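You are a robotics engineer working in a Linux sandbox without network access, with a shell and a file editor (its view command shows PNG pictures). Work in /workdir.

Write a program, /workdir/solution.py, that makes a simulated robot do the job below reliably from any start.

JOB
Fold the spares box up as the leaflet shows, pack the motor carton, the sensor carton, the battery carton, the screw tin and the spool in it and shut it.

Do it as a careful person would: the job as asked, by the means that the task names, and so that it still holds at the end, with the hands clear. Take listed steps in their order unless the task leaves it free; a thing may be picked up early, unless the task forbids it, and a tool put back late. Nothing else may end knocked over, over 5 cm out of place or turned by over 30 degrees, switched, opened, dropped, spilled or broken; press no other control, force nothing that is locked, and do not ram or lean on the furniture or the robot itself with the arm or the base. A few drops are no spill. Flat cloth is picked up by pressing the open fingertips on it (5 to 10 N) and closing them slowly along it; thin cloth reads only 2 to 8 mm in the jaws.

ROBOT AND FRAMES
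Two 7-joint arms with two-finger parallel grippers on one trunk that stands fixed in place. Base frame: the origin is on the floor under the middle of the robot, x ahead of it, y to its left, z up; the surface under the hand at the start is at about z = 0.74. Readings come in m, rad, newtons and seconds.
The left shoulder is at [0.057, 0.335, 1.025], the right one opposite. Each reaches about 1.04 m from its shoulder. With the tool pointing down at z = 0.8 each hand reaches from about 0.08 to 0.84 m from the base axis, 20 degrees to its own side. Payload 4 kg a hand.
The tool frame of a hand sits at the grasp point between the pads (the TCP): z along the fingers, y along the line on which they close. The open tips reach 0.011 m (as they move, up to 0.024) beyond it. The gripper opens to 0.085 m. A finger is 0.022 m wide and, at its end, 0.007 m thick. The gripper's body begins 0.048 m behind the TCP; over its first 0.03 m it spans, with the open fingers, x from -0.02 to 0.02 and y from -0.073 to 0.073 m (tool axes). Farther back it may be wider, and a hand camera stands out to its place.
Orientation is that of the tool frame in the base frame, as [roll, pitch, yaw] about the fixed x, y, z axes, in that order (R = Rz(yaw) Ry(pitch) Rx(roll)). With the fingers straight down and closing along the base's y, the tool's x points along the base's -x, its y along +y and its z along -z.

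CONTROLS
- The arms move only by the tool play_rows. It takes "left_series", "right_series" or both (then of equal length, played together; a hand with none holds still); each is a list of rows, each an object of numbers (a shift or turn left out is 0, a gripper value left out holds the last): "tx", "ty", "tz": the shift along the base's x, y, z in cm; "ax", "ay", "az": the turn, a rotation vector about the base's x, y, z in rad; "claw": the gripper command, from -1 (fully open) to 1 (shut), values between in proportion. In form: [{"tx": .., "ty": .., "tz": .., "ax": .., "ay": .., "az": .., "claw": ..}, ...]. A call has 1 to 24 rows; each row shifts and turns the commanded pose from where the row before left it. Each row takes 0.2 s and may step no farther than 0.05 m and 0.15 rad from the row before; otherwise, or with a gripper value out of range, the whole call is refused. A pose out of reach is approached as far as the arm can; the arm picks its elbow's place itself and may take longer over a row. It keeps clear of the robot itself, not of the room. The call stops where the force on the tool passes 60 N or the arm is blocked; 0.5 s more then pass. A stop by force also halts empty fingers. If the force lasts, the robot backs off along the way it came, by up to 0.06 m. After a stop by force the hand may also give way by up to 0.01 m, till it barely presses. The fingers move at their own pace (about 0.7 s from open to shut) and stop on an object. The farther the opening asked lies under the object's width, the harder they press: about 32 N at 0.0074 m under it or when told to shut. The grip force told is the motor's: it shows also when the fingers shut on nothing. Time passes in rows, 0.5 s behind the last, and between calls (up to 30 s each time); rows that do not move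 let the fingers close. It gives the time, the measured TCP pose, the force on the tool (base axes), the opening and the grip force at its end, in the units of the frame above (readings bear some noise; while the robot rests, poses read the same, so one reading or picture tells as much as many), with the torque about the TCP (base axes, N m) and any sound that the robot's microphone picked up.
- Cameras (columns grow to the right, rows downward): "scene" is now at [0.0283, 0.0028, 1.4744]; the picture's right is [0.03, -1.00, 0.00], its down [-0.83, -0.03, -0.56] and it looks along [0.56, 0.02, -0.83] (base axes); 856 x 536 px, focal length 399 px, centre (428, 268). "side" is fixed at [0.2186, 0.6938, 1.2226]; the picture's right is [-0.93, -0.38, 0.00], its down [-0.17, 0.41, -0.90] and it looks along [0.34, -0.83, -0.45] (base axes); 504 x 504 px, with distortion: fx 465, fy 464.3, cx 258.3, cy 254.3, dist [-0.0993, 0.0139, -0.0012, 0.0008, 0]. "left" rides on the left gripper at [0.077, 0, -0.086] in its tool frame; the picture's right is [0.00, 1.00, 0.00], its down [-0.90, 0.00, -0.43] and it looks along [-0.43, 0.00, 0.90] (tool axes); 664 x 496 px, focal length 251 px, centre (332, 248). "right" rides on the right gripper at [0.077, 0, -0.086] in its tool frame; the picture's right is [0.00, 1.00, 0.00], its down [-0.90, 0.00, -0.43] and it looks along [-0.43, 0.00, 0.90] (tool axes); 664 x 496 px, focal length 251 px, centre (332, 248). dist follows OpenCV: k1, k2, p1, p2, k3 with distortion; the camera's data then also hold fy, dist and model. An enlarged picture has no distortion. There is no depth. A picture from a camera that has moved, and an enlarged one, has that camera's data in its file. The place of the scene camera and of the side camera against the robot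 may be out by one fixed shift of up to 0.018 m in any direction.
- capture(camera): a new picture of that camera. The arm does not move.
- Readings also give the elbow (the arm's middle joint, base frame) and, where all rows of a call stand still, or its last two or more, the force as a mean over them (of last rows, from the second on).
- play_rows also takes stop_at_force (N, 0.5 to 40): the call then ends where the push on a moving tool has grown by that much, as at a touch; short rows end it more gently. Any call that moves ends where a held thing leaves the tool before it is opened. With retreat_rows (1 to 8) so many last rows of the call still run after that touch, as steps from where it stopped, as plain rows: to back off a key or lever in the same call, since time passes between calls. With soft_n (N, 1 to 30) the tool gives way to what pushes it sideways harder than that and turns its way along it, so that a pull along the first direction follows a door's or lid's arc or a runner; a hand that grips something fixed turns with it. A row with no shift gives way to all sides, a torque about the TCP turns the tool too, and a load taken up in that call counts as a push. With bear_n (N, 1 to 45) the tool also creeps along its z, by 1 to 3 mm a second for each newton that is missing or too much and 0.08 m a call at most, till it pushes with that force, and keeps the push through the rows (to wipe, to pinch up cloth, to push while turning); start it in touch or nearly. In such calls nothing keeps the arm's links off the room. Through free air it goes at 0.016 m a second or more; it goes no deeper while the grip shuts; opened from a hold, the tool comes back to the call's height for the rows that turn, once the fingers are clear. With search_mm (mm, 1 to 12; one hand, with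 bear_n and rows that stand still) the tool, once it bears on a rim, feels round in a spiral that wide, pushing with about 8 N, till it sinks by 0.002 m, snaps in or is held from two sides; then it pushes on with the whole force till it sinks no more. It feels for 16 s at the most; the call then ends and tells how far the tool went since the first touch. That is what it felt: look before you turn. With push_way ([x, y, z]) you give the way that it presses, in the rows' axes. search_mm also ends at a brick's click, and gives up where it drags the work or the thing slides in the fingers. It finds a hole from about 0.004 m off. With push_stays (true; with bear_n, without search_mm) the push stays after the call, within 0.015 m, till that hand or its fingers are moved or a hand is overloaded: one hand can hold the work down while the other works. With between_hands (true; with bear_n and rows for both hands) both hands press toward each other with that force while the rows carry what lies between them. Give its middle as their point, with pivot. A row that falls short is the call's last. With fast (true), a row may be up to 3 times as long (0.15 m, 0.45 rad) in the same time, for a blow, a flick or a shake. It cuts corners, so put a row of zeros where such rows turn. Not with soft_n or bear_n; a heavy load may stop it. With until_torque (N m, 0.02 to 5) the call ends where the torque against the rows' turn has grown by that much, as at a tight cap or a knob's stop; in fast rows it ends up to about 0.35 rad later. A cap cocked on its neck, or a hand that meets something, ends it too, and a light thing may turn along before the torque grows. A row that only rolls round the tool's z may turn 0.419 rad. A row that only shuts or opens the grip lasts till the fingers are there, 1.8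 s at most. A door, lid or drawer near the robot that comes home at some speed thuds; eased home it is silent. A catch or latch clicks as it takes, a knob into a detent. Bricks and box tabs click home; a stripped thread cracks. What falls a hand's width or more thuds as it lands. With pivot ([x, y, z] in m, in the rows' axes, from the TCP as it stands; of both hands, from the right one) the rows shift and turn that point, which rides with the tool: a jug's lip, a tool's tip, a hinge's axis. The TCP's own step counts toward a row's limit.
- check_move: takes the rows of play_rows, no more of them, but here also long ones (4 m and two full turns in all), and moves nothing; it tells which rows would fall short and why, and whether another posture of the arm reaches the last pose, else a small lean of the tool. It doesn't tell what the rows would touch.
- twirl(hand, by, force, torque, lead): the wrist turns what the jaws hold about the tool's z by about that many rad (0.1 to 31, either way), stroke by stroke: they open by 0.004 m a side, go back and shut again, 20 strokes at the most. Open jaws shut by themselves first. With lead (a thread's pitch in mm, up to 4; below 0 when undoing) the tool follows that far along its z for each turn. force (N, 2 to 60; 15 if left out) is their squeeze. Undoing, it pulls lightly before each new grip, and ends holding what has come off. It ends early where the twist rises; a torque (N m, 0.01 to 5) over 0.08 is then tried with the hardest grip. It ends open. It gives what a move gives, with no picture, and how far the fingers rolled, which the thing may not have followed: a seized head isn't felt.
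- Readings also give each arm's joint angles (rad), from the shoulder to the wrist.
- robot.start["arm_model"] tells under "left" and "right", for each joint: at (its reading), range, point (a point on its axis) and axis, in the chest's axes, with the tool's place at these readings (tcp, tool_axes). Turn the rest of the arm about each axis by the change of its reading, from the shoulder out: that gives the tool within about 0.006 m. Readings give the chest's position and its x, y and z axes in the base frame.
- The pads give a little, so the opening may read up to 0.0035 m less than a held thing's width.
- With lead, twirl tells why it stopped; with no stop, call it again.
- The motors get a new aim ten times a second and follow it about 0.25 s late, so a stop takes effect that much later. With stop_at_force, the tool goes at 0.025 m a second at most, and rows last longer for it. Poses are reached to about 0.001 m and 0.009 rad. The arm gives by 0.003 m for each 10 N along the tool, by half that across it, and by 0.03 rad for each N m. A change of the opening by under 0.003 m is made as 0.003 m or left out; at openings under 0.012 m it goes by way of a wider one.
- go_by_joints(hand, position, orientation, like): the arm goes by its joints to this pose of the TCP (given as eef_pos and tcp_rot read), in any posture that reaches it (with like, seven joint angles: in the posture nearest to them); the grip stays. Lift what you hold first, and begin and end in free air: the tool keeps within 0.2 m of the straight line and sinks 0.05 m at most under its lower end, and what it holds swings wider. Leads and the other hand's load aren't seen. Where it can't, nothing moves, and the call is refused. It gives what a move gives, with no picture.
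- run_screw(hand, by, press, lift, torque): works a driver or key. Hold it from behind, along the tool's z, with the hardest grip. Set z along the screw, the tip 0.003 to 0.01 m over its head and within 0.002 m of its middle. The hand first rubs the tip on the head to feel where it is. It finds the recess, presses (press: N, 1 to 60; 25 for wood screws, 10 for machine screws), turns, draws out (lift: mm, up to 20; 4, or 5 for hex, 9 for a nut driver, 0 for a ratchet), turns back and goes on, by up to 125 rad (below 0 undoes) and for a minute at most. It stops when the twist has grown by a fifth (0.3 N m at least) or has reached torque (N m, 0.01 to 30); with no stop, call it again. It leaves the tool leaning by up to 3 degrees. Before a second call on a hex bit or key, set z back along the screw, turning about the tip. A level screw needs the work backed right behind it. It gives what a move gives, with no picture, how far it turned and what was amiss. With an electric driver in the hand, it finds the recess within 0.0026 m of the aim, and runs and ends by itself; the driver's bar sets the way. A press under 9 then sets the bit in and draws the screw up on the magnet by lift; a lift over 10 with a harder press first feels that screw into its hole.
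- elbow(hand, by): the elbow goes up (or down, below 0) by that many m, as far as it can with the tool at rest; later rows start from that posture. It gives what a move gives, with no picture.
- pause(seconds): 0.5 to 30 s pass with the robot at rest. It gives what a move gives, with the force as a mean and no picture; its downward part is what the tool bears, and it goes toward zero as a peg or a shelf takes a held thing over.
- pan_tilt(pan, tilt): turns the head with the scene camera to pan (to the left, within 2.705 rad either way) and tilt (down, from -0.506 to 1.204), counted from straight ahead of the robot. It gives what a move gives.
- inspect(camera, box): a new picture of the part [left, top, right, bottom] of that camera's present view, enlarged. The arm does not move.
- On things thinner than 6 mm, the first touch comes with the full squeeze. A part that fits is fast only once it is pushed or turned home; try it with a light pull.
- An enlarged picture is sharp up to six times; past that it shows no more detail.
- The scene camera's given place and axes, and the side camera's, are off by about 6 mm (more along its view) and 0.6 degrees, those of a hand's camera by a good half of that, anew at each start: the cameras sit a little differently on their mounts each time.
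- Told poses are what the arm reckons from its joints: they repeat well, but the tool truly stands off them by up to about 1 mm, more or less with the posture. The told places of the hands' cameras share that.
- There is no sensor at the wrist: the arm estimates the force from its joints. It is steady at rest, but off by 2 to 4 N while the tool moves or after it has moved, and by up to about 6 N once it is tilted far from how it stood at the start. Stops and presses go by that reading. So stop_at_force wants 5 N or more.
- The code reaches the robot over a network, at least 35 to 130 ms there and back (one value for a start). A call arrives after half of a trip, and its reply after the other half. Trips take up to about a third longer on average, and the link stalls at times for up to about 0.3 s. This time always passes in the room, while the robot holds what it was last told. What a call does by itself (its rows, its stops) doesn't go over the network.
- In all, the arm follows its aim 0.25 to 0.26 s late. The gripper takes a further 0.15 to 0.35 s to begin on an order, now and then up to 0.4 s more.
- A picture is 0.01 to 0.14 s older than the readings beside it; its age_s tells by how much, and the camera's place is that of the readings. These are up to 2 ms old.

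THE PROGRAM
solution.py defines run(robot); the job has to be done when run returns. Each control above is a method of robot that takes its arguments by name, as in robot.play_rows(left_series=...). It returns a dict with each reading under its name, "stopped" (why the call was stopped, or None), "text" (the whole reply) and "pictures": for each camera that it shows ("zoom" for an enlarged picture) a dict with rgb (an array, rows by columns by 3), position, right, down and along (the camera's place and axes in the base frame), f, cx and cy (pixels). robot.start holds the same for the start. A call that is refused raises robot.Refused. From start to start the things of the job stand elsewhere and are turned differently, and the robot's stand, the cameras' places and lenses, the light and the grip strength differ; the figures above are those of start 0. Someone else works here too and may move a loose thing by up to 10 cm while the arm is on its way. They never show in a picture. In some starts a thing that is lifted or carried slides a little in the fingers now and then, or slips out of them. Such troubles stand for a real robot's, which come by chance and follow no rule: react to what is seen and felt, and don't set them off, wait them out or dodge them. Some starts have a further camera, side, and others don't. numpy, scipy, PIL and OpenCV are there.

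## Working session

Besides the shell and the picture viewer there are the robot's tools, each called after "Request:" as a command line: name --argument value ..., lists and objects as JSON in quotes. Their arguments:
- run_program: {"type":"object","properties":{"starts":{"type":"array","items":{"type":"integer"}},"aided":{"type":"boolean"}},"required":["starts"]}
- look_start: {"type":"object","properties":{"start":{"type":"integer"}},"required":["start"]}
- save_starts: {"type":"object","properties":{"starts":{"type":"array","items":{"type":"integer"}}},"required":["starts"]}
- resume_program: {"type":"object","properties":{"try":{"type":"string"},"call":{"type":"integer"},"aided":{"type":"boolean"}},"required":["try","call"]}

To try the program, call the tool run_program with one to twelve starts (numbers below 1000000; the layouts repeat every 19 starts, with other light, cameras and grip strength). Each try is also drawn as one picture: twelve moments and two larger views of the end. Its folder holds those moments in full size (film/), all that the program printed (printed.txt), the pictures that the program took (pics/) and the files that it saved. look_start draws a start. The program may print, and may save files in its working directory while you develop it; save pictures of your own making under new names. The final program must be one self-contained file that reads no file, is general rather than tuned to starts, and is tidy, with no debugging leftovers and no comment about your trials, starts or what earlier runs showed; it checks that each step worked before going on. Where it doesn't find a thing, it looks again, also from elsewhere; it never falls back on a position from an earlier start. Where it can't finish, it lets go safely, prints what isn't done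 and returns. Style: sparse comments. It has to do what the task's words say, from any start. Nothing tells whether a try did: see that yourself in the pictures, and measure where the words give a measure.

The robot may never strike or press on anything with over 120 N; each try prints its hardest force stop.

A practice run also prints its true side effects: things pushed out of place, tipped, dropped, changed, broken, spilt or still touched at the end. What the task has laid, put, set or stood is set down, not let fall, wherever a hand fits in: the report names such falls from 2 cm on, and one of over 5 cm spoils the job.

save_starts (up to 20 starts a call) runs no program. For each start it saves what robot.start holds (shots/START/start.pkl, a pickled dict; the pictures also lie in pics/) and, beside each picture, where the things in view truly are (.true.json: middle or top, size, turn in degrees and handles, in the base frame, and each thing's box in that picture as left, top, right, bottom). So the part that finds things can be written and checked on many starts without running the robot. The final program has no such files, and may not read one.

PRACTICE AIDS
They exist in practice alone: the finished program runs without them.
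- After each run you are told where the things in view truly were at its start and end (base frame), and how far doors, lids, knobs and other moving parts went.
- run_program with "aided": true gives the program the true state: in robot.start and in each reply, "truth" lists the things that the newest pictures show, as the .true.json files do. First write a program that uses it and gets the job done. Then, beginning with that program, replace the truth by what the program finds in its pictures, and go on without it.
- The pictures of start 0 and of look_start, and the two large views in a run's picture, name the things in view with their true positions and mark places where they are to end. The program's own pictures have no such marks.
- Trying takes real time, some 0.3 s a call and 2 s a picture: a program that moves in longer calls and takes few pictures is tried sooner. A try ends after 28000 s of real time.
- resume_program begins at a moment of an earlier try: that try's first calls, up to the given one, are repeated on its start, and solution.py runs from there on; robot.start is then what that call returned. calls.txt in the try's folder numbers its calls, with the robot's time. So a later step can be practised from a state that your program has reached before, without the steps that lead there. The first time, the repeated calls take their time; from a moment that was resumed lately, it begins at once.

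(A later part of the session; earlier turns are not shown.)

View /workdir/runs/075_start326/film.png

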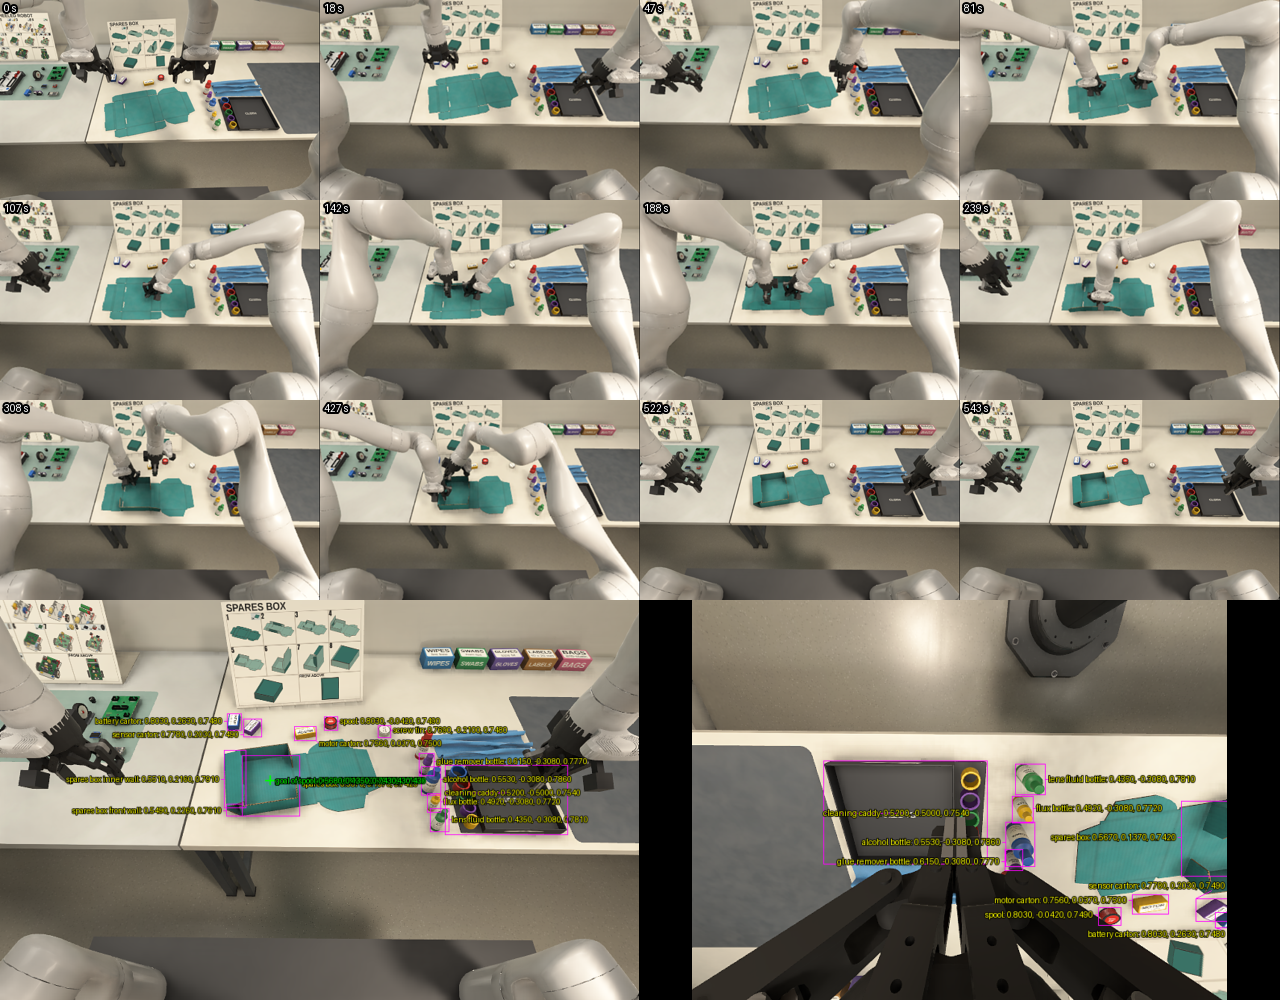

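```bash
cd /workdir && ls runs/075_start326/pics | tail -40; tail -80 runs/075_start326/calls.txt | cut -c1-220
```

```text
178_zoom.json
178_zoom.png
183_zoom.json
183_zoom.png
194_zoom.json
194_zoom.png
195_zoom.json
195_zoom.png
196_zoom.json
196_zoom.png
202_zoom.json
202_zoom.png
208_zoom.json
208_zoom.png
214_zoom.json
214_zoom.png
273_zoom.json
273_zoom.png
276_scene.json
276_scene.png
277_zoom.json
277_zoom.png
279_zoom.json
279_zoom.png
282_scene.json
282_scene.png
283_zoom.json
283_zoom.png
285_zoom.json
285_zoom.png
288_scene.json
288_scene.png
289_zoom.json
289_zoom.png
291_zoom.json
291_zoom.png
294_scene.json
294_scene.png
295_zoom.json
295_zoom.png
177 394.5 s play_rows
178 394.5 s inspect
179 397.9 s play_rows
180 402.7 s play_rows
181 404.2 s play_rows
182 405.3 s play_rows
183 406.5 s play_rows
184 407.8 s play_rows
185 408.8 s play_rows
186 410.3 s play_rows
187 412.8 s pause
188 414.0 s play_rows
189 414.9 s play_rows
190 420.3 s play_rows
191 423.2 s play_rows
192 425.2 s play_rows
193 427.1 s play_rows
194 431.7 s pause
195 432.9 s play_rows
196 435.3 s play_rows
197 437.2 s play_rows
198 439.6 s play_rows
199 443.2 s pause
200 444.9 s play_rows
201 446.9 s play_rows
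202 448.9 s play_rows
203 451.2 s play_rows
204 454.8 s pause
205 456.3 s play_rows
206 458.3 s play_rows
207 460.2 s play_rows
208 463.2 s play_rows
209 466.8 s pause
210 468.3 s play_rows
211 470.3 s play_rows
212 472.2 s play_rows
213 474.6 s play_rows
214 478.2 s pause
215 479.7 s play_rows
216 481.7 s play_rows
217 483.6 s play_rows
218 486.0 s play_rows
219 489.6 s pause
220 491.1 s play_rows
221 493.1 s play_rows
222 495.0 s play_rows
223 497.4 s play_rows
224 501.0 s pause
225 502.7 s play_rows
226 506.3 s play_rows
227 507.2 s play_rows
228 508.4 s play_rows
229 510.3 s play_rows
230 515.7 s play_rows
231 518.8 s play_rows
232 518.8 s inspect
233 521.0 s play_rows
234 522.1 s pause
235 522.1 s capture
236 522.4 s inspect
237 524.6 s play_rows
238 524.7 s inspect
239 526.9 s play_rows
240 528.0 s pause
241 528.0 s capture
242 528.3 s inspect
243 530.5 s play_rows
244 530.5 s inspect
245 532.7 s play_rows
246 533.8 s pause
247 533.8 s capture
248 534.1 s inspect
249 536.3 s play_rows
250 536.4 s inspect
251 538.6 s play_rows
252 539.7 s pause
253 539.8 s capture
254 540.0 s inspect
255 542.2 s play_rows
256 543.4 s play_rows
```

```bash
cd /workdir && wc -l src/* && cat src/a_model.py src/b_*.py
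```

```text
  156 src/a_model.py
  230 src/b_track.py
  150 src/c_things.py
  188 src/d_arms.py
  294 src/e_cell.py
  410 src/f_job.py
   20 src/g_run.py
 1448 total
"""Fold the spares box, pack the five spares in it and shut it.

Lengths are in mm and angles in degrees. The world frame is the base frame, moved up to the table top.
The box frame lies in the middle of the box's floor: x toward the robot, y toward the lid.
Hand F works on the front wall's side of the box, hand L on the lid's side.
"""
import re
from collections import namedtuple
from functools import partial

import cv2
import numpy as np
from scipy.spatial import cKDTree
from scipy.spatial.transform import Rotation

X, Y, Z = np.eye(3)
TABLE = 740 * Z
SIGNS = {'+': 1, '-': -1}


class Failed(Exception):
    pass


def sin(a):
    return np.sin(np.radians(a))


def cos(a):
    return np.cos(np.radians(a))


def norm(v):
    return np.linalg.norm(v, axis=-1)


def unit(v):
    v = np.asarray(v, float)
    return v / (norm(v)[..., None] + 1e-12)


def turn(v):
    return Rotation.from_rotvec(np.asarray(v, float), degrees=True).as_matrix()


def wrap(a, period=360):
    return (a + period / 2) % period - period / 2


def grid(xs, ys, zs):
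    return np.stack(np.meshgrid(xs, ys, zs, indexing='ij'), -1).astype(float)


# ---------------------------------------------------------------- the blank

CARD = 1.5
SIDE, END, WALL = 91.5, 76.7, 48.0
EAR, TOP, INNER = 73.2, 6.6, 45.0
LID, LID_SIDE, FLAP, WING = 143.0, 87.1, 39.3, 40.0
LID_END = END + WALL + LID


class Panel:
    """A convex panel in the flat blank. A corner (x, y, 1) begins a cut edge, (x, y, 0) a crease."""

    def __init__(self, name, parent, hinge, outward, corners):
        self.name, self.parent = name, parent
        self.hinge, self.outward = np.array([*hinge, CARD]), outward
        self.axis = np.cross(outward, Z)
        corners = np.array(corners, float)
        self.outline = corners[:, :2]
        ends = np.roll(self.outline, -1, 0)
        normals = unit((ends - self.outline) @ [[0, -1], [1, 0]])
        self.normals = normals * np.sign(((self.outline - self.outline.mean(0)) * normals).sum(1))[:, None]
        self.limits = (self.outline * self.normals).sum(1)
        rim = []
        for a, b, n, cut in zip(self.outline, ends, self.normals, corners[:, 2]):
            count = int(norm(b - a) / 5)
            rim += [[*(a + (b - a) * (i + .5) / count), CARD, *n, 0, cut] for i in range(count)]
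        self.rim = np.array(rim)
        inside = grid(np.arange(-140, 140, 10), np.arange(-180, 310, 10), CARD).reshape(-1, 3)
        self.points = np.r_[self.rim[:, :3], inside[self.outside(inside) < 0]]

    def outside(self, flat):
        return (flat[..., :2] @ self.normals.T - self.limits).max(-1)


def make_panels():
    def band(name, parent, y0, y1, x0, x1, sides=1, last=0):
        corners = [(x0, y0, sides), (x1, y1, last), (-x1, y1, sides), (-x0, y0, 0)]
        return Panel(name, parent, (0, y0), np.sign(y1) * Y, corners)

    top = -END - WALL
    panels = [band('floor', None, -END, END, SIDE, SIDE, sides=0),
              band('front', 'floor', -END, top, 92.3, 92.3),
              band('top', 'front', top, top - TOP, 88.4, 88.4),
              band('inner', 'top', top - TOP, top - TOP - INNER, 88.4, 85.9, last=1),
              band('back', 'floor', END, END + WALL, 91.5, 91.5),
              band('lid', 'back', END + WALL, LID_END, LID_SIDE, LID_SIDE, sides=0),
              band('flap', 'lid', LID_END, LID_END + FLAP, 82, 70, last=1)]
    for s, g in SIGNS.items():
        def sided(name, parent, hinge, outward, corners):
            panels.append(Panel(name + s, parent, (g * hinge[0], hinge[1]), outward,
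                                [(g * x, y, cut) for x, y, cut in corners]))
        sided('side', 'floor', (SIDE, 0), g * X,
              [(SIDE, -EAR, 0), (SIDE + WALL, -EAR, 1), (SIDE + WALL, EAR, 0), (SIDE, EAR, 0)])
        for name, v, end in (('front ear', -1, 132.2), ('back ear', 1, 128.8)):
            sided(name, 'side' + s, (0, v * EAR), v * Y,
                  [(94.3, v * EAR, 1), (94.3, v * end, 1), (127, v * end, 1), (137.5, v * (end - 20), 1),
                   (137.5, v * EAR, 0)])
        sided('wing', 'lid', (LID_SIDE, 0), g * X,
              [(LID_SIDE, 131, 1), (95, 132.5, 1), (102, 137, 1), (110, 145.5, 1), (118.5, 159, 1), (127, 174, 1),
               (127, 245.5, 1), (LID_SIDE, 260.5, 0)])
        sided('tab', 'inner', (0, 0), -Y, [(32.5, -175, 0), (33.5, -179.2, 1), (66.5, -179.2, 0), (67.5, -175, 0)])
    return {p.name: p for p in panels}


PANELS = make_panels()
CREASES = [n for n in PANELS if n != 'floor' and not n.startswith('tab')]
POSE = ('x', 'y', 'yaw')


def box_frame(state):
    axes = turn(Z * state['yaw'])
    if axes[0, 0] > 0:
        axes = axes * [-1, 1, 1]
    return axes, np.array([state['x'], state['y'], 0.])


def panel_frames(state):
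    """A box that is 'tipped' lies on its back wall and lid, with its floor in the air."""
    def folded(axes, origin, panel, angle):
        fold = turn(panel.axis * angle)
        return axes @ fold, origin + axes @ (panel.hinge - fold @ panel.hinge)

    frames = {'floor': folded(*box_frame(state), PANELS['back'], -state['back'] * state['tipped'])}
    for name, p in PANELS.items():
        if p.parent:
            frames[name] = folded(*frames[p.parent], p, state.get(name, 0))
    return frames


def in_box(state, points):
    axes, origin = box_frame(state)
    return (points - origin) @ axes


def blank_distance(state, points):
    flat = in_box(state, points)
    return np.min([p.outside(flat) for p in PANELS.values()], 0)


def card_points(state):
    return np.concatenate([origin + PANELS[n].points @ axes.T for n, (axes, origin) in panel_frames(state).items()])


# ---------------------------------------------------------------- seeing the box

def white(logs):
    light = logs.mean(-1)
    return np.median(logs[light >= np.percentile(light, 92)], 0)


class View:
    """A picture. 'links' are capsules around the arms, which hide what lies behind them."""

    def __init__(self, camera, picture, links=()):
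        self.camera, self.links, self.mounts = camera, links, [camera]
        self.rgb = np.asarray(picture['rgb'], np.float32)
        self.told_place = np.array(picture['position']) * 1000 - TABLE
        self.told_axes = np.array([picture['right'], picture['down'], picture['along']]).T
        self.f, self.centre = picture['f'], np.array([picture['cx'], picture['cy']]) - .5
        self.size = np.array(self.rgb.shape[1::-1])
        soft = cv2.GaussianBlur(self.rgb, (0, 0), .7)
        self.level = np.minimum(soft[..., 1], soft[..., 2])
        self.teal = self.level - soft[..., 0] - np.maximum(0, abs(soft[..., 1] - soft[..., 2]) - .2 * self.level)
        cast = white(np.log(self.rgb[::4, ::4] + 15))
        self.cast = np.clip(cast - cast.mean(), -.12, .12)
        self.mount({})

    def mount(self, state):
        error = np.array([sum(state.get((m, i), 0.) for m in self.mounts) for i in range(6)])
        self.place = self.told_place + self.told_axes @ error[:3]
        self.axes = self.told_axes @ turn(error[3:])
        return self

    def project(self, points):
        q = (np.asarray(points, float) - self.place) @ self.axes
        return self.centre + self.f * q[..., :2] / np.maximum(q[..., 2:], 1)

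    def rays(self, pixels):
        q = (np.asarray(pixels, float) - self.centre) / self.f
        return unit(np.concatenate([q, np.ones_like(q[..., :1])], -1) @ self.axes.T)

    def ground(self, pixels, height=0):
        rays = self.rays(pixels)
        return self.place + rays * ((height - self.place[2]) / rays[..., 2:])

    def read(self, image, pixels):
        return cv2.remap(image, np.asarray(pixels, np.float32), None, cv2.INTER_LINEAR)

    def logs(self, points):
        """The colours at the points, in log units and without the camera's cast."""
        return np.log(self.read(self.rgb, self.project(points)) + 15) - self.cast

    def shows(self, points):
        shape, points = np.shape(points)[:-1], np.reshape(points, (-1, 3))
        pixels = self.project(points)
        seen = ((pixels > 3) & (pixels < self.size - 4)).all(-1)
        rays, depth = unit(points - self.place), norm(points - self.place)
        for a, b, radius in self.links:
            for ball in np.linspace(a, b, int(norm(b - a) / radius * 1.5) + 2) - self.place:
                along = np.clip(rays @ ball, 0, depth)
                seen &= ball @ ball - 2 * along * (rays @ ball) + along ** 2 > radius ** 2
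        return seen.reshape(shape)


class Edges:
    """The borders of teal faces that a view should show, if the box is in the given state."""

    def __init__(self, view, state, names=PANELS):
        self.view = view.mount(state)
        frames = panel_frames(state)
        face = {n: CARD * np.sign((view.place - o) @ a[:, 2] - CARD) for n, (a, o) in frames.items()}
        self.names = list(names)
        self.owner = np.concatenate([[i] * len(PANELS[n].rim) for i, n in enumerate(self.names)])
        rim = np.concatenate([PANELS[n].rim for n in self.names])
        lift = np.array([face[n] for n in self.names])[self.owner, None] * Z
        self.flat = rim[:, :3] + lift
        points = self.place(frames, self.flat)
        self.pixels = view.project(points)
        along = view.project(self.place(frames, self.flat + np.cross(Z, rim[:, 3:6]))) - self.pixels
        across = unit(along @ [[0, -1], [1, 0]])
        inward = view.project(self.place(frames, self.flat - 10 * rim[:, 3:6])) - self.pixels
        breadth = (inward * across).sum(1)
        self.normals = -across * np.sign(breadth)[:, None]
        cut = ((view.project(self.place(frames, self.flat - 2 * lift)) - self.pixels) * self.normals).sum(1)

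        def first_face(pixels):
            rays, nearest = view.rays(pixels), np.full(len(pixels), np.inf)
            for n, (axes, origin) in frames.items():
                eye, way = (view.place - origin) @ axes, rays @ axes
                t = (CARD + face[n] - eye[2]) / (way[:, 2] + 1e-12)
                hit = (t > 0) & (PANELS[n].outside(eye + t[:, None] * way) < .4)
                nearest = np.where(hit, np.minimum(nearest, t), nearest)
            return nearest

        depth = norm(points - view.place)
        visible = (first_face(self.pixels) > depth - 1.5) & view.shows(points)
        inner, near, outer = (np.isfinite(first_face(self.pixels + k * self.normals)) for k in (-3, 1.2, 3))
        keep = visible & inner & (~(near | outer) | ((rim[:, 6] > 0) & (cut > 1.2)))
        self.weight = np.where(rim[keep, 6] > 0, 1, .4)
        self.owner, self.flat = self.owner[keep], self.flat[keep]
        self.pixels, self.normals = self.pixels[keep], self.normals[keep]

    def place(self, frames, flat):
        axes, origins = (np.array([frames[n][i] for n in self.names])[self.owner] for i in (0, 1))
        return np.einsum('nij,nj->ni', axes, flat) + origins

    def search(self, span):
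        """How far out, in pixels, the teal really ends at each border point, and whether it does."""
        if not len(self.pixels):
            return np.zeros(0), np.zeros(0, bool)
        steps = np.arange(-span - 2, span + 2.1, .5)
        line = self.pixels[:, None] + steps[:, None] * self.normals[:, None]
        sideways = (self.normals @ [[0, -1], [1, 0]])[:, None]
        teal = np.mean([self.view.read(self.view.teal, line + k * sideways) for k in (-1.2, 0, 1.2)], 0)
        inside, level = teal[:, :-8], self.view.read(self.view.level, line)[:, :-8]
        drop = (inside - teal[:, 8:]) / np.maximum(inside, 12)
        valid = (inside > .22 * level + 4) & (drop > .35)
        slope = (teal[:, 2:-6] - teal[:, 6:-2]) / np.maximum(inside, teal.max(1, keepdims=True, initial=0) / 2 + 6)
        steps, rows = steps[4:-4], np.arange(len(teal))
        peak = np.zeros_like(valid)
        peak[:, 1:-1] = (slope[:, 1:-1] >= slope[:, :-2]) & (slope[:, 1:-1] > slope[:, 2:])
        best = np.argmax((valid & peak) * np.minimum(slope, .5) * np.exp(-(steps / span) ** 2), 1)
        found = (valid & peak)[rows, best]
        best = np.clip(best, 1, len(steps) - 2)
        a, b, c = (slope[rows, best + k] for k in (-1, 0, 1))
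        return steps[best] + .25 * np.clip((a - c) / np.minimum(a - 2 * b + c, -1e-6), -1, 1), found

    def support(self, span):
        offset, found = self.search(span)
        return found * np.exp(-(offset / span * 1.3) ** 2)


def fit(views, state, spread, spans=(9, 6, 4, 3, 2), names=PANELS):
    """Moves the entries of the state that are named in 'spread' till the box's borders match the views."""
    keys, sigma = list(spread), np.array(list(spread.values()), float)
    value = np.array([state.get(k, 0.) for k in keys])
    start = value * [isinstance(k, str) for k in keys]

    def full(v):
        return {**state, **dict(zip(keys, v))}

    for span in spans:
        edges = [Edges(view, full(value), names) for view in views]
        offset, found = (np.concatenate(part) for part in zip(*(e.search(span) for e in edges)))
        weight = found * np.concatenate([e.weight for e in edges])

        def error(v):
            s = full(v)
            frames = panel_frames(s)
            return np.concatenate([((e.view.mount(s).project(e.place(frames, e.flat)) - e.pixels) * e.normals).sum(1)
                                   for e in edges]) - offset

        base = error(value)
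        slopes = np.array([(error(value + .01 * step) - base) * 100 for step in np.eye(len(keys))]).T
        change = np.zeros(len(keys))
        for scale in np.geomspace(span, span / 5, 6):
            w = .3 * weight / (1 + ((base + slopes @ change) / scale) ** 2) ** 2
            change = np.linalg.solve((slopes.T * w) @ slopes + np.diag(sigma ** -2),
                                     (start - value) / sigma ** 2 - slopes.T @ (w * base))
        value = value + change
    return full(value)


def agreement(views, state):
    support = np.concatenate([Edges(view, state).support(5) for view in views])
    return support.sum() / (len(support) + 5)


GRID_STEP = 2.5
GRID = grid(np.arange(120, 950, GRID_STEP), np.arange(-620, 620, GRID_STEP), 0)[:, :, 0]


def silhouette(view, shapes):
    """The cells of GRID that convex shapes cover or hide in the view."""
    mask = np.zeros(GRID.shape[:2], np.uint8)
    for corners in shapes:
        cells = (view.ground(view.project(corners)) - GRID[0, 0])[:, 1::-1] / GRID_STEP
        cv2.fillConvexPoly(mask, cv2.convexHull(np.rint(cells).astype(np.int32)), 1)
    return mask > 0


def box_shapes(state):
    return [origin + PANELS[n].outline @ axes[:, :2].T for n, (axes, origin) in panel_frames(state).items()]


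def teal_cells(view):
    pixels = view.project(GRID)
    return view.read(view.teal, pixels) > .22 * view.read(view.level, pixels) + 4


def scan(view, state, crease, low, high):
    """The state with the likeliest angle for a crease."""
    teal, shown = teal_cells(view.mount(state)), view.shows(GRID)

    def score(option):
        wrong = (silhouette(view, box_shapes(option)) ^ teal) & shown
        return (Edges(view, option).support(4) - .3).sum() - .06 * wrong.sum()

    return max(({**state, crease: angle} for angle in range(low, high + 1)), key=score)


def find_box(view, state, yaws):
    teal = teal_cells(view)
    contours = cv2.findContours(teal.astype(np.uint8), cv2.RETR_EXTERNAL, cv2.CHAIN_APPROX_SIMPLE)[0]
    outline = max(contours, key=cv2.contourArea, default=None)
    if outline is None or cv2.contourArea(outline) * GRID_STEP ** 2 < 20000:
        raise Failed('the box is not in view')
    teal = cv2.drawContours(np.zeros(teal.shape, np.uint8), [outline], 0, 1, -1) > 0
    middle, options = GRID[teal].mean(0), []
    for yaw in yaws:
        option = {**state, 'x': middle[0], 'y': middle[1], 'yaw': yaw}
        for _ in range(3):
            model = silhouette(view, box_shapes(option))
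            option['x'], option['y'], _ = [option['x'], option['y'], 0] + middle - GRID[model].mean(0)
        options.append(((model ^ teal).sum(), option))
    return min(options, key=lambda o: o[0])[1]


def calibrate(scene, hand_views, state):
    """The flat blank, seen from several sides, tells its own place and how each camera sits on its mount."""
    def mount(name, shift, angle):
        return {(name, i): angle if i > 2 else shift for i in range(6)}

    pose = dict.fromkeys(POSE, 30)
    state = fit(hand_views, state, pose, (22, 14, 9))
    state = fit([scene], state, mount('scene', 12, .45), (36, 24, 14, 9))
    spread = {**pose, **mount('scene', 12, .45), **mount('left', 3, .25), **mount('right', 3, .25)}
    for number, view in enumerate(hand_views):
        view.mounts = [view.camera, number]
        spread.update(mount(number, .6, .08))
    return fit([scene, *hand_views], state, spread, (12, 9, 6, 4, 3, 2))
```

```bash
cd /workdir && cat src/d_arms.py src/e_cell.py
```

```text
# ---------------------------------------------------------------- the arms

OPEN = 85.2
WRIST = 309.5
Pose = namedtuple('Pose', 'place axes width')


def reach(width):
    """How far the fingertips stand beyond the TCP."""
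    return np.sqrt(57.15 ** 2 - (width / 2 - 4.9) ** 2) - 32.04 - .9 * (1 - width / OPEN)


def lean(way, angle):
    """The direction of the fingers when the hand's body leans that way."""
    return -Z * cos(angle) - unit(way) * sin(angle)


def tilt(z):
    axis = np.cross(-Z, z)
    return turn(unit(axis) * np.degrees(np.arctan2(norm(axis), -z[2])))


def difference(start, end):
    return end.place - start.place, Rotation.from_matrix(end.axes @ start.axes.T).as_rotvec(degrees=True)


def clearance(poses, obstacles):
    """The least gap between the gripper, taken as a few balls, and a tree of points."""
    gaps = []
    for place, axes, width in poses:
        end = reach(width)
        balls = [(0, 0, -70, 42), (0, 0, -130, 55), (0, 0, -200, 55), (70, 0, -90, 32)]
        for g in (1, -1):
            balls += [(5, g * (width / 2 + 6), end - 7, 7), (-5, g * (width / 2 + 6), end - 7, 7),
                      (0, g * (width / 2 + 6), end - 24, 11), (0, g * (width / 2 + 9), end - 46, 14),
                      (0, g * (width / 4 + 32), -45, 20)]
        balls = np.array(balls)
        gaps.append((obstacles.query(place + balls[:, :3] @ axes.T)[0] - balls[:, 3]).min())
    return min(gaps)


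class Hand:
    """A hand's swing tells where its camera stands: 0 toward the robot, 90 inward, 180 away, 270 outward."""

    def __init__(self, arms, name, side):
        self.arms, self.name, self.side = arms, name, side
        self.shoulder = np.array([60, 335 * side, 285.])
        self.aim = self.measured()

    def reading(self, key):
        return np.array(self.arms.reply[f'{self.name}_{key}'], float)

    def measured(self):
        return Pose(self.reading('eef_pos') * 1000 - TABLE,
                    Rotation.from_euler('xyz', self.reading('tcp_rot')).as_matrix(), self.reading('width') * 1000)

    def settle(self):
        self.aim = self.measured()._replace(width=self.aim.width)

    def tips(self):
        place, axes, width = self.measured()
        return place + axes[:, 2] * reach(width)

    def holds(self):
        return self.reading('finger_force') > 5

    def links(self):
        place, axes, width = self.measured()
        elbow, wrist = self.reading('elbow') * 1000 - TABLE, place - WRIST * axes[:, 2]
        return [(self.shoulder, elbow, 70), (elbow, wrist, 60), (wrist, place - 90 * axes[:, 2], 58),
                (place + axes @ [0, 0, -105], place + axes @ [70, 0, -95], 36),
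                *((place + axes @ [0, g * (width / 4 + 30), -55], place + axes @ [0, g * (width / 2 + 5), 12], 19)
                  for g in (1, -1))]

    def heading(self, swing):
        return np.array([-cos(swing), -self.side * sin(swing), 0])

    def pose(self, tips, z, swing, width, finger=None):
        """'tips' lies midway between the fingertips, or at the pad's end of the finger on the given side."""
        x = tilt(z) @ self.heading(swing)
        y = np.cross(z, x)
        place = tips - reach(width) * z
        if finger is not None:
            place = place - y * np.sign(y @ finger) * width / 2
        return Pose(place, np.c_[x, y, z], width)

    def reaches(self, pose):
        return 275 < norm(pose.place - WRIST * pose.axes[:, 2] - self.shoulder) < 715

    def swing_toward(self, way):
        return (np.degrees(np.arctan2(-self.side * way[1], -way[0])) + 35) % 360 - 35

    def swing(self, pose):
        return self.swing_toward(tilt(pose.axes[:, 2]).T @ pose.axes[:, 0])

    def route(self, goal, height):
        ends = []
        for pose in (self.aim, goal):
            tips = pose.place + reach(pose.width) * pose.axes[:, 2]
            ends.append(np.r_[tips[:2], max(tips[2], height), pose.axes[:, 2], self.swing(pose)])
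        steps = np.linspace(*ends, int(max(abs(ends[1][6] - ends[0][6]) / 8, norm(ends[1][:3] - ends[0][:3]) / 46)) + 2)
        widths = [self.aim.width] + [goal.width] * (len(steps) - 1)
        return [self.pose(v[:3], unit(v[3:6]), v[6], w) for v, w in zip(steps, widths)] + [goal]

    def course(self, poses, step):
        """One pose for each row."""
        course = [self.aim]
        for pose in poses:
            shift, twist = difference(course[-1], pose)
            count = int(max(norm(shift) / step, norm(twist) / min(8.4, step / 1.57))) + 1
            course += [Pose(pose.place - shift * k, turn(-twist * k) @ pose.axes, pose.width)
                       for k in np.arange(count)[::-1] / count]
        return course[1:]

    def rows(self, course):
        rows = []
        for pose in course:
            shift, twist = difference(self.aim, pose)
            values = *shift / 10, *np.radians(twist), np.clip(1 - 2 * pose.width / OPEN, -1, 1)
            rows.append(dict(zip(('tx', 'ty', 'tz', 'ax', 'ay', 'az', 'claw'), map(float, values))))
            self.aim = pose
        return rows

    def go(self, poses, step=40, **options):
        return self.arms.move({self: poses}, step, **options)

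    def shifted(self, shift):
        return self.aim._replace(place=self.aim.place + shift)

    def set_width(self, width):
        self.go([self.aim._replace(width=width)])

    def touch(self, depth, force=6):
        if not self.go([self.shifted(-(depth + 8) * Z)], stop_at_force=force)['stopped']:
            raise Failed('nothing was felt under the hand')
        return self.aim.place[2]

    def bear(self, force, shift=0):
        self.go([self.shifted(shift * k) for k in (0, 0, 0, 0, 1, 1, 1)],
                bear_n=force, push_stays=True, push_way=[0, 0, -1])

    def rise(self, height):
        self.settle()
        self.go([self.shifted(height * Z)])
        self.settle()


class Arms:
    def __init__(self, robot):
        self.robot, self.reply, self.clicks, self.grasp = robot, robot.start, 0, None
        self.hands = Hand(self, 'left', 1), Hand(self, 'right', -1)

    def note(self, reply):
        self.reply = reply
        self.clicks += sum(line.count('click') for line in reply['text'].split('\n') if line.startswith('heard'))
        return reply

    def move(self, ways, step=40, **options):
        courses = {hand: hand.course(poses, step) for hand, poses in ways.items()}
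        count = max(map(len, courses.values()))
        for course in courses.values():
            course += course[-1:] * (count - len(course))
        for first in range(0, count, 24):
            reply = self.note(self.robot.play_rows(**options, **{
                hand.name + '_series': hand.rows(course[first:first + 24]) for hand, course in courses.items()}))
            short = re.search('.*short by.*', reply['text'])
            if short or reply['stopped']:
                break
        if short or reply['stopped'] or 'bear_n' in options:
            for hand in courses:
                hand.settle()
        if short:
            raise Failed(short[0])
        slid = re.search(r'row (\d+).*left the tool', reply['stopped'] or '')
        if slid and not self.grasp:
            done = min(first + int(slid[1]), count - 1)
            return self.move({hand: course[done:] for hand, course in courses.items()}, step * 1.01, **options)
        if reply['stopped'] and (slid or 'stop_at_force' not in options):
            raise Failed(reply['stopped'])
        return reply

    def wait(self, seconds):
        self.note(self.robot.pause(seconds=seconds))

    def links(self):
        return [link for hand in self.hands for link in hand.links()]


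# ---------------------------------------------------------------- looking and handling

EASY_JOINTS = [-.5, .55, -1.05, 1.5, .48, 1.37, 2.55]
SQUEEZE = 3.5
Grasp = namedtuple('Grasp', 'spare hand z swing width handy')


class Cell:
    def __init__(self, robot):
        self.robot, self.arms, self.spares = robot, Arms(robot), make_spares()
        self.state, self.unsure = {}, {}
        self.F = self.L = self.overview = self.table = self.goal = None

    # ---- moving

    def world(self, points):
        axes, origin = box_frame(self.state)
        return origin + np.asarray(points, float) @ axes.T

    def pose(self, hand, tips, z, swing, width, finger=None):
        """Hand.pose in the box frame."""
        axes, _ = box_frame(self.state)
        return hand.pose(self.world(tips), axes @ z, swing + wrap(hand.swing_toward(axes[:, 0])), width,
                         None if finger is None else axes @ finger)

    def obstacles(self, without=None):
        spares = [s.points() for s in self.spares if s is not without]
        return cKDTree(np.concatenate([self.table.points, card_points(self.state), *spares]))

    def route(self, hand, goal):
        """The lowest way that passes clear over the box and all else."""
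        if not self.table:
            return hand.route(goal, 130)
        load = self.arms.grasp and self.arms.grasp.spare
        obstacles = self.obstacles(load)
        for height in range(80 if load else 110, 230, 30):
            route = hand.route(goal, height)
            if clearance(route[:-1], obstacles) > 22:
                return route
        return hand.route(goal, 230)

    def travel(self, hand, goal):
        near = norm(goal.place - hand.aim.place) < 20 and norm(difference(hand.aim, goal)[1]) < 5
        hand.go([goal] if near else self.route(hand, goal), 48)

    def lower(self, hand, goal, height=25):
        """Travels to the goal, and feels its way down the last stretch."""
        self.travel(hand, goal._replace(place=goal.place + height * Z))
        if hand.go([goal], stop_at_force=8)['stopped']:
            raise Failed('the fingers met something on their way down')

    def feel(self, hand, goal):
        """Lowers the hand till it touches, as it should about at the goal. Tells how far above it that was."""
        self.travel(hand, goal._replace(place=goal.place + 26 * Z))
        height = hand.touch(28) - goal.place[2]
        if height > 5:
            raise Failed('the fingers met something on their way down')
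        return height

    def park(self, *hands, swing=None):
        ways = {}
        for hand in hands or self.arms.hands:
            hand.settle()
            ways[hand] = self.route(hand, hand.pose(np.array([400, 420 * hand.side, 230]), -Z,
                                                    hand.swing(hand.aim) if swing is None else swing, hand.aim.width))
        self.arms.move(ways, 48)

    def unwind(self):
        """Parks both arms in their usual posture."""
        self.park(swing=0)
        for hand in self.arms.hands:
            if abs(hand.reading('joint angles') - EASY_JOINTS).max() > 1:
                self.arms.note(self.robot.go_by_joints(
                    hand=hand.name, position=hand.reading('eef_pos').tolist(),
                    orientation=hand.reading('tcp_rot').tolist(), like=EASY_JOINTS))
                hand.settle()

    def back_off(self):
        """Lets go of all, draws the fingers out along themselves, and parks."""
        for hand in self.arms.hands:
            hand.settle()
        if self.arms.grasp:
            self.put_back()
        for hand in self.arms.hands:
            if hand.aim.width < hand.measured().width - .5:
                hand.set_width(min(OPEN, hand.measured().width + 8))
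            if hand.tips()[2] < 200:
                hand.go([hand.shifted(-50 * hand.aim.axes[:, 2])], 20)
        self.unwind()

    def recover(self):
        self.back_off()
        if self.table:
            self.track(self.unsure)

    def let_go(self):
        for way_out in (self.back_off, lambda: self.arms.grasp and self.release(250), self.back_off):
            try:
                way_out()
            except (Failed, self.robot.Refused) as trouble:
                print(f'letting go: {trouble}')

    # ---- looking

    def capture(self, camera):
        self.arms.wait(.5)
        picture = self.robot.capture(camera=camera)['pictures'][camera]
        return View(camera, picture, self.arms.links() if camera == 'scene' else ()).mount(self.state)

    def zoom(self, points, margin=0):
        pixels = self.overview.mount(self.state).project(np.reshape(points, (-1, 3)))
        box = np.clip([pixels.min(0) - margin, pixels.max(0) + margin], 0, self.overview.size).astype(int)
        picture = self.robot.inspect(camera='scene', box=box.ravel().tolist())['pictures']['zoom']
        return View('scene', picture, self.arms.links()).mount(self.state)

    def survey(self):
        self.unwind()
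        self.arms.note(self.robot.pan_tilt(pan=0, tilt=1.0))
        self.overview = self.capture('scene')
        self.state = find_box(self.overview.mount({}), dict.fromkeys([*CREASES, 'tipped'], 0.), range(0, 360, 3))
        self.F, self.L = self.arms.hands[::-1] if box_frame(self.state)[0][1, 1] > 0 else self.arms.hands
        scene, views = self.zoom(card_points(self.state), 12), []
        x, y, _ = np.clip(self.world(65 * Y), [410, -80, 0], [500, 80, 0])
        for hand in self.arms.hands:
            for dx, dy, z, swing in ((-90, 100, 170, 0), (0, -40, 150, 90), (60, 120, 190, 180), (0, 220, 160, 270)):
                self.travel(hand, hand.pose(np.array([x + dx, y + dy * hand.side, z]), -Z, swing, OPEN))
                views.append(self.capture(hand.name))
            self.park(hand, swing=0)
        self.state = calibrate(scene, views, self.state)
        if agreement([scene, *views], self.state) < .65:
            raise Failed('the pictures of the blank do not agree')
        self.find(self.spares)
        self.table = Table(self.capture('scene'), box_shapes(self.state) + [s.points() for s in self.spares])

    def refine(self, state, unsure, at_work):
        extremes = [{**state, **{n: limits[i] for n, limits in unsure.items()}} for i in (0, 1)]
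        low, high = map(panel_frames, extremes)
        sure = [n for n in PANELS if np.allclose(low[n][0], high[n][0])]
        view = self.zoom(np.concatenate([card_points(s) for s in extremes]), 10)
        state = fit([view], state, dict(x=4, y=4, yaw=1) if at_work else dict(x=10, y=10, yaw=3), (18, 10, 6, 3), sure)
        for name, limits in unsure.items():
            state = scan(view, state, name, *limits)
        state = fit([view], state, {**dict(x=2, y=2, yaw=.7), **dict.fromkeys(unsure, 3)}, (4, 3, 2))
        return agreement([view], state), state

    def track(self, unsure=(), at_work=False):
        """Finds the box anew, and the angle of each unsure crease within its limits."""
        unsure = dict(unsure)
        if self.state['tipped'] and not at_work:
            unsure.setdefault('back', (0, 60))
        score, state = self.refine(self.state, unsure, at_work)
        if score < .65 and not at_work:
            self.park()
            scene = self.capture('scene')
            for tipped in (False, True) if 2 < self.state['back'] < 70 else [self.state['tipped']]:
                guess = find_box(scene, {**self.state, 'tipped': tipped}, self.state['yaw'] + np.arange(-60, 61, 3))
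                score, state = max((score, state), self.refine(guess, unsure, at_work), key=lambda o: o[0])
        if score < .52:
            raise Failed('the box is not where it was')
        self.state = state

    def look_down(self, middle):
        hand = min(self.arms.hands, key=lambda h: norm(h.shoulder - middle))
        way = (hand.shoulder - middle) * [1, 1, 0]
        far = ramp(norm(way), 450, 600)
        tips = middle + unit(way) * max(norm(way) - 700, 30 + 60 * far) + 110 * Z
        hand.go(self.route(hand, hand.pose(tips, lean(way, 20 * far), hand.swing_toward(-way), OPEN))[:-1], 48)
        view = self.capture(hand.name)
        self.park(hand)
        return view

    def searches(self, spares):
        """Views with the middles of their parts of the table: first where the spares were, then all over."""
        tiles = [np.array([x, y, 0.]) for x in (680, 400) for y in (0, 270, -270)]
        for middle in [s.place * [1, 1, 0] for s in spares if s.place is not None]:
            yield self.look_down(middle), middle
        for middle in tiles:
            yield self.zoom(middle + grid([-180, 180], [-180, 180], 0)), middle
        for middle in tiles:
            yield self.look_down(middle), middle

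    def find(self, spares):
        known = [s for s in spares if s.place is not None]
        view = self.zoom([s.place + grid([-130, 130], [-130, 130], 0) for s in known]) if known else None
        missing = [s for s in spares if s not in known or not (self.spot(s, view, s.place, 4, .45)
                                                               or self.spot(s, view, s.place, 105, .5))]
        for view, middle in self.searches(missing) if missing else ():
            missing = [s for s in missing if not self.spot(s, view, middle, 150, .52)]
            if not missing:
                break
        if missing:
            raise Failed(f'the {missing[0].name} is not in view')

    def spot(self, spare, view, middle, span, least):
        match = spare.match(view, middle, span)
        if match.score > least:
            _, spare.place, spare.yaw, spare.lie = match
            spare.place[2] = 2 * CARD * (norm(card_points(self.state) - spare.place).min() < 10)
        return match.score > least

    # ---- picking and placing

    def grasp_pose(self, grasp, place, gap):
        tips = place + Z * (3.5 + 11 * norm(grasp.z[:2])) + grasp.z * [1, 1, 0] * grasp.spare.lie.height / 3
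        return grasp.hand.pose(tips, grasp.z, grasp.swing, grasp.width)._replace(width=grasp.width + gap)

    def grasps(self, spare):
        """A handy grasp is one with which the spare can go into the box."""
        for hand in self.arms.hands:
            inward = (hand.shoulder - spare.place) * [1, 1, 0]
            for angle in range(0, 360, 30 if spare.lie.round else 90):
                way = turn(Z * (spare.yaw + angle)) @ X
                swing, width = hand.swing_toward(way), spare.lie.length if angle % 180 else spare.lie.width
                for pitch in (0, 5, 10, 15, 20, 30, 40) if -15 < swing < 300 else ():
                    z = lean(inward if pitch < 20 else way * (way @ inward), pitch)
                    yield Grasp(spare, hand, z, swing, width, pitch <= 20 and width == spare.lie.width)

    def plan_grasp(self, spare):
        obstacles, options = self.obstacles(spare), []
        for grasp in self.grasps(spare):
            pose = self.grasp_pose(grasp, spare.place, 12)
            poses = [pose._replace(place=pose.place + Z * z) for z in (0, 35, 75)]
            room = clearance(poses, obstacles)
            if room > -1 and all(map(grasp.hand.reaches, poses)):
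                slant = 12 * norm(grasp.z[:2]) + 30 * abs(pose.axes[2, 1])
                options.append((min(room, 12) + 8 * grasp.handy - slant - abs(grasp.swing) / 100
                                - norm(spare.place - grasp.hand.shoulder) / 100, grasp))
        return max(options, key=lambda o: o[0])[1] if options else None

    def pick(self, spare):
        for _ in range(3):
            grasp, place, yaw = self.plan_grasp(spare), spare.place, spare.yaw
            if not grasp:
                raise Failed(f'the fingers cannot get at the {spare.name}')
            hand, pose = grasp.hand, self.grasp_pose(grasp, place, 12)
            self.travel(hand, pose._replace(place=pose.place + 70 * Z))
            view, height = self.capture(hand.name), spare.lie.height
            if self.spot(spare, view, place, 8, .4) and spare.lie.height == height:
                break
            self.park(hand)
            if not self.spot(spare, view, place, 110, .5):
                raise Failed(f'the {spare.name} is not under the hand')
        else:
            raise Failed(f'the {spare.name} does not stay put')
        grasp = grasp._replace(swing=grasp.swing + hand.side * wrap(spare.yaw - yaw, 180))
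        pose = self.grasp_pose(grasp, spare.place, 12)
        hand.go([pose._replace(place=pose.place + Z * z) for z in (70, 26)])
        if hand.go([pose], stop_at_force=8)['stopped']:
            raise Failed(f'the fingers met something beside the {spare.name}')
        hand.set_width(grasp.width - SQUEEZE)
        if abs(hand.measured().width - grasp.width + 1.5) > 3 or not hand.holds():
            raise Failed(f'the {spare.name} is not in the fingers')
        self.arms.grasp = grasp

    def carry(self, place, swing=None):
        """Brings the held spare over a place; the hand pitches as it did in picking it."""
        grasp = self.arms.grasp
        pitch = np.degrees(np.arcsin(-grasp.z @ grasp.hand.heading(grasp.swing)))
        swing = grasp.swing if swing is None else swing + 180 * (pitch < -8)
        grasp = grasp._replace(swing=swing, z=lean(grasp.hand.heading(swing), pitch))
        self.travel(grasp.hand, self.grasp_pose(grasp, place + 62 * Z, -SQUEEZE))
        return grasp

    def put(self, place, swing=None):
        grasp = self.carry(place, swing)
        spare, hand, _, swing, *_ = grasp
        goal = self.grasp_pose(grasp, place, -SQUEEZE)
        seen = spare.match(self.capture(hand.name), place + 62 * Z, 25)
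        if not hand.holds():
            raise Failed(f'the {spare.name} slipped out')
        if seen.score > .35:
            error = 0 if spare.lie.round else wrap(hand.swing_toward(turn(Z * seen.yaw) @ X) - swing, 90)
            goal = self.grasp_pose(grasp._replace(swing=swing - error), 2 * place + 62 * Z - seen.place, -SQUEEZE)
        hand.go([goal._replace(place=goal.place + Z * z) for z in (62, 28)])
        self.release(36)
        spare.place = place
        if not self.spot(spare, self.capture(hand.name), place, 25, .35):
            spare.fallen = True
            raise Failed(f'the {spare.name} is not where it was put')

    def release(self, depth):
        hand, width = self.arms.grasp.hand, self.arms.grasp.width
        hand.touch(depth, 5)
        hand.go([hand.shifted(.7 * Z)])
        self.arms.grasp = None
        hand.set_width(width + 6)
        hand.go([hand.shifted(-25 * hand.aim.axes[:, 2]), hand.shifted(85 * Z)])

    def put_back(self):
        spare, hand = self.arms.grasp[:2]
        if hand.holds():
            self.put(spare.place)
        else:
            self.arms.grasp, spare.fallen, spare.place = None, True, hand.tips() * [1, 1, 0]
```

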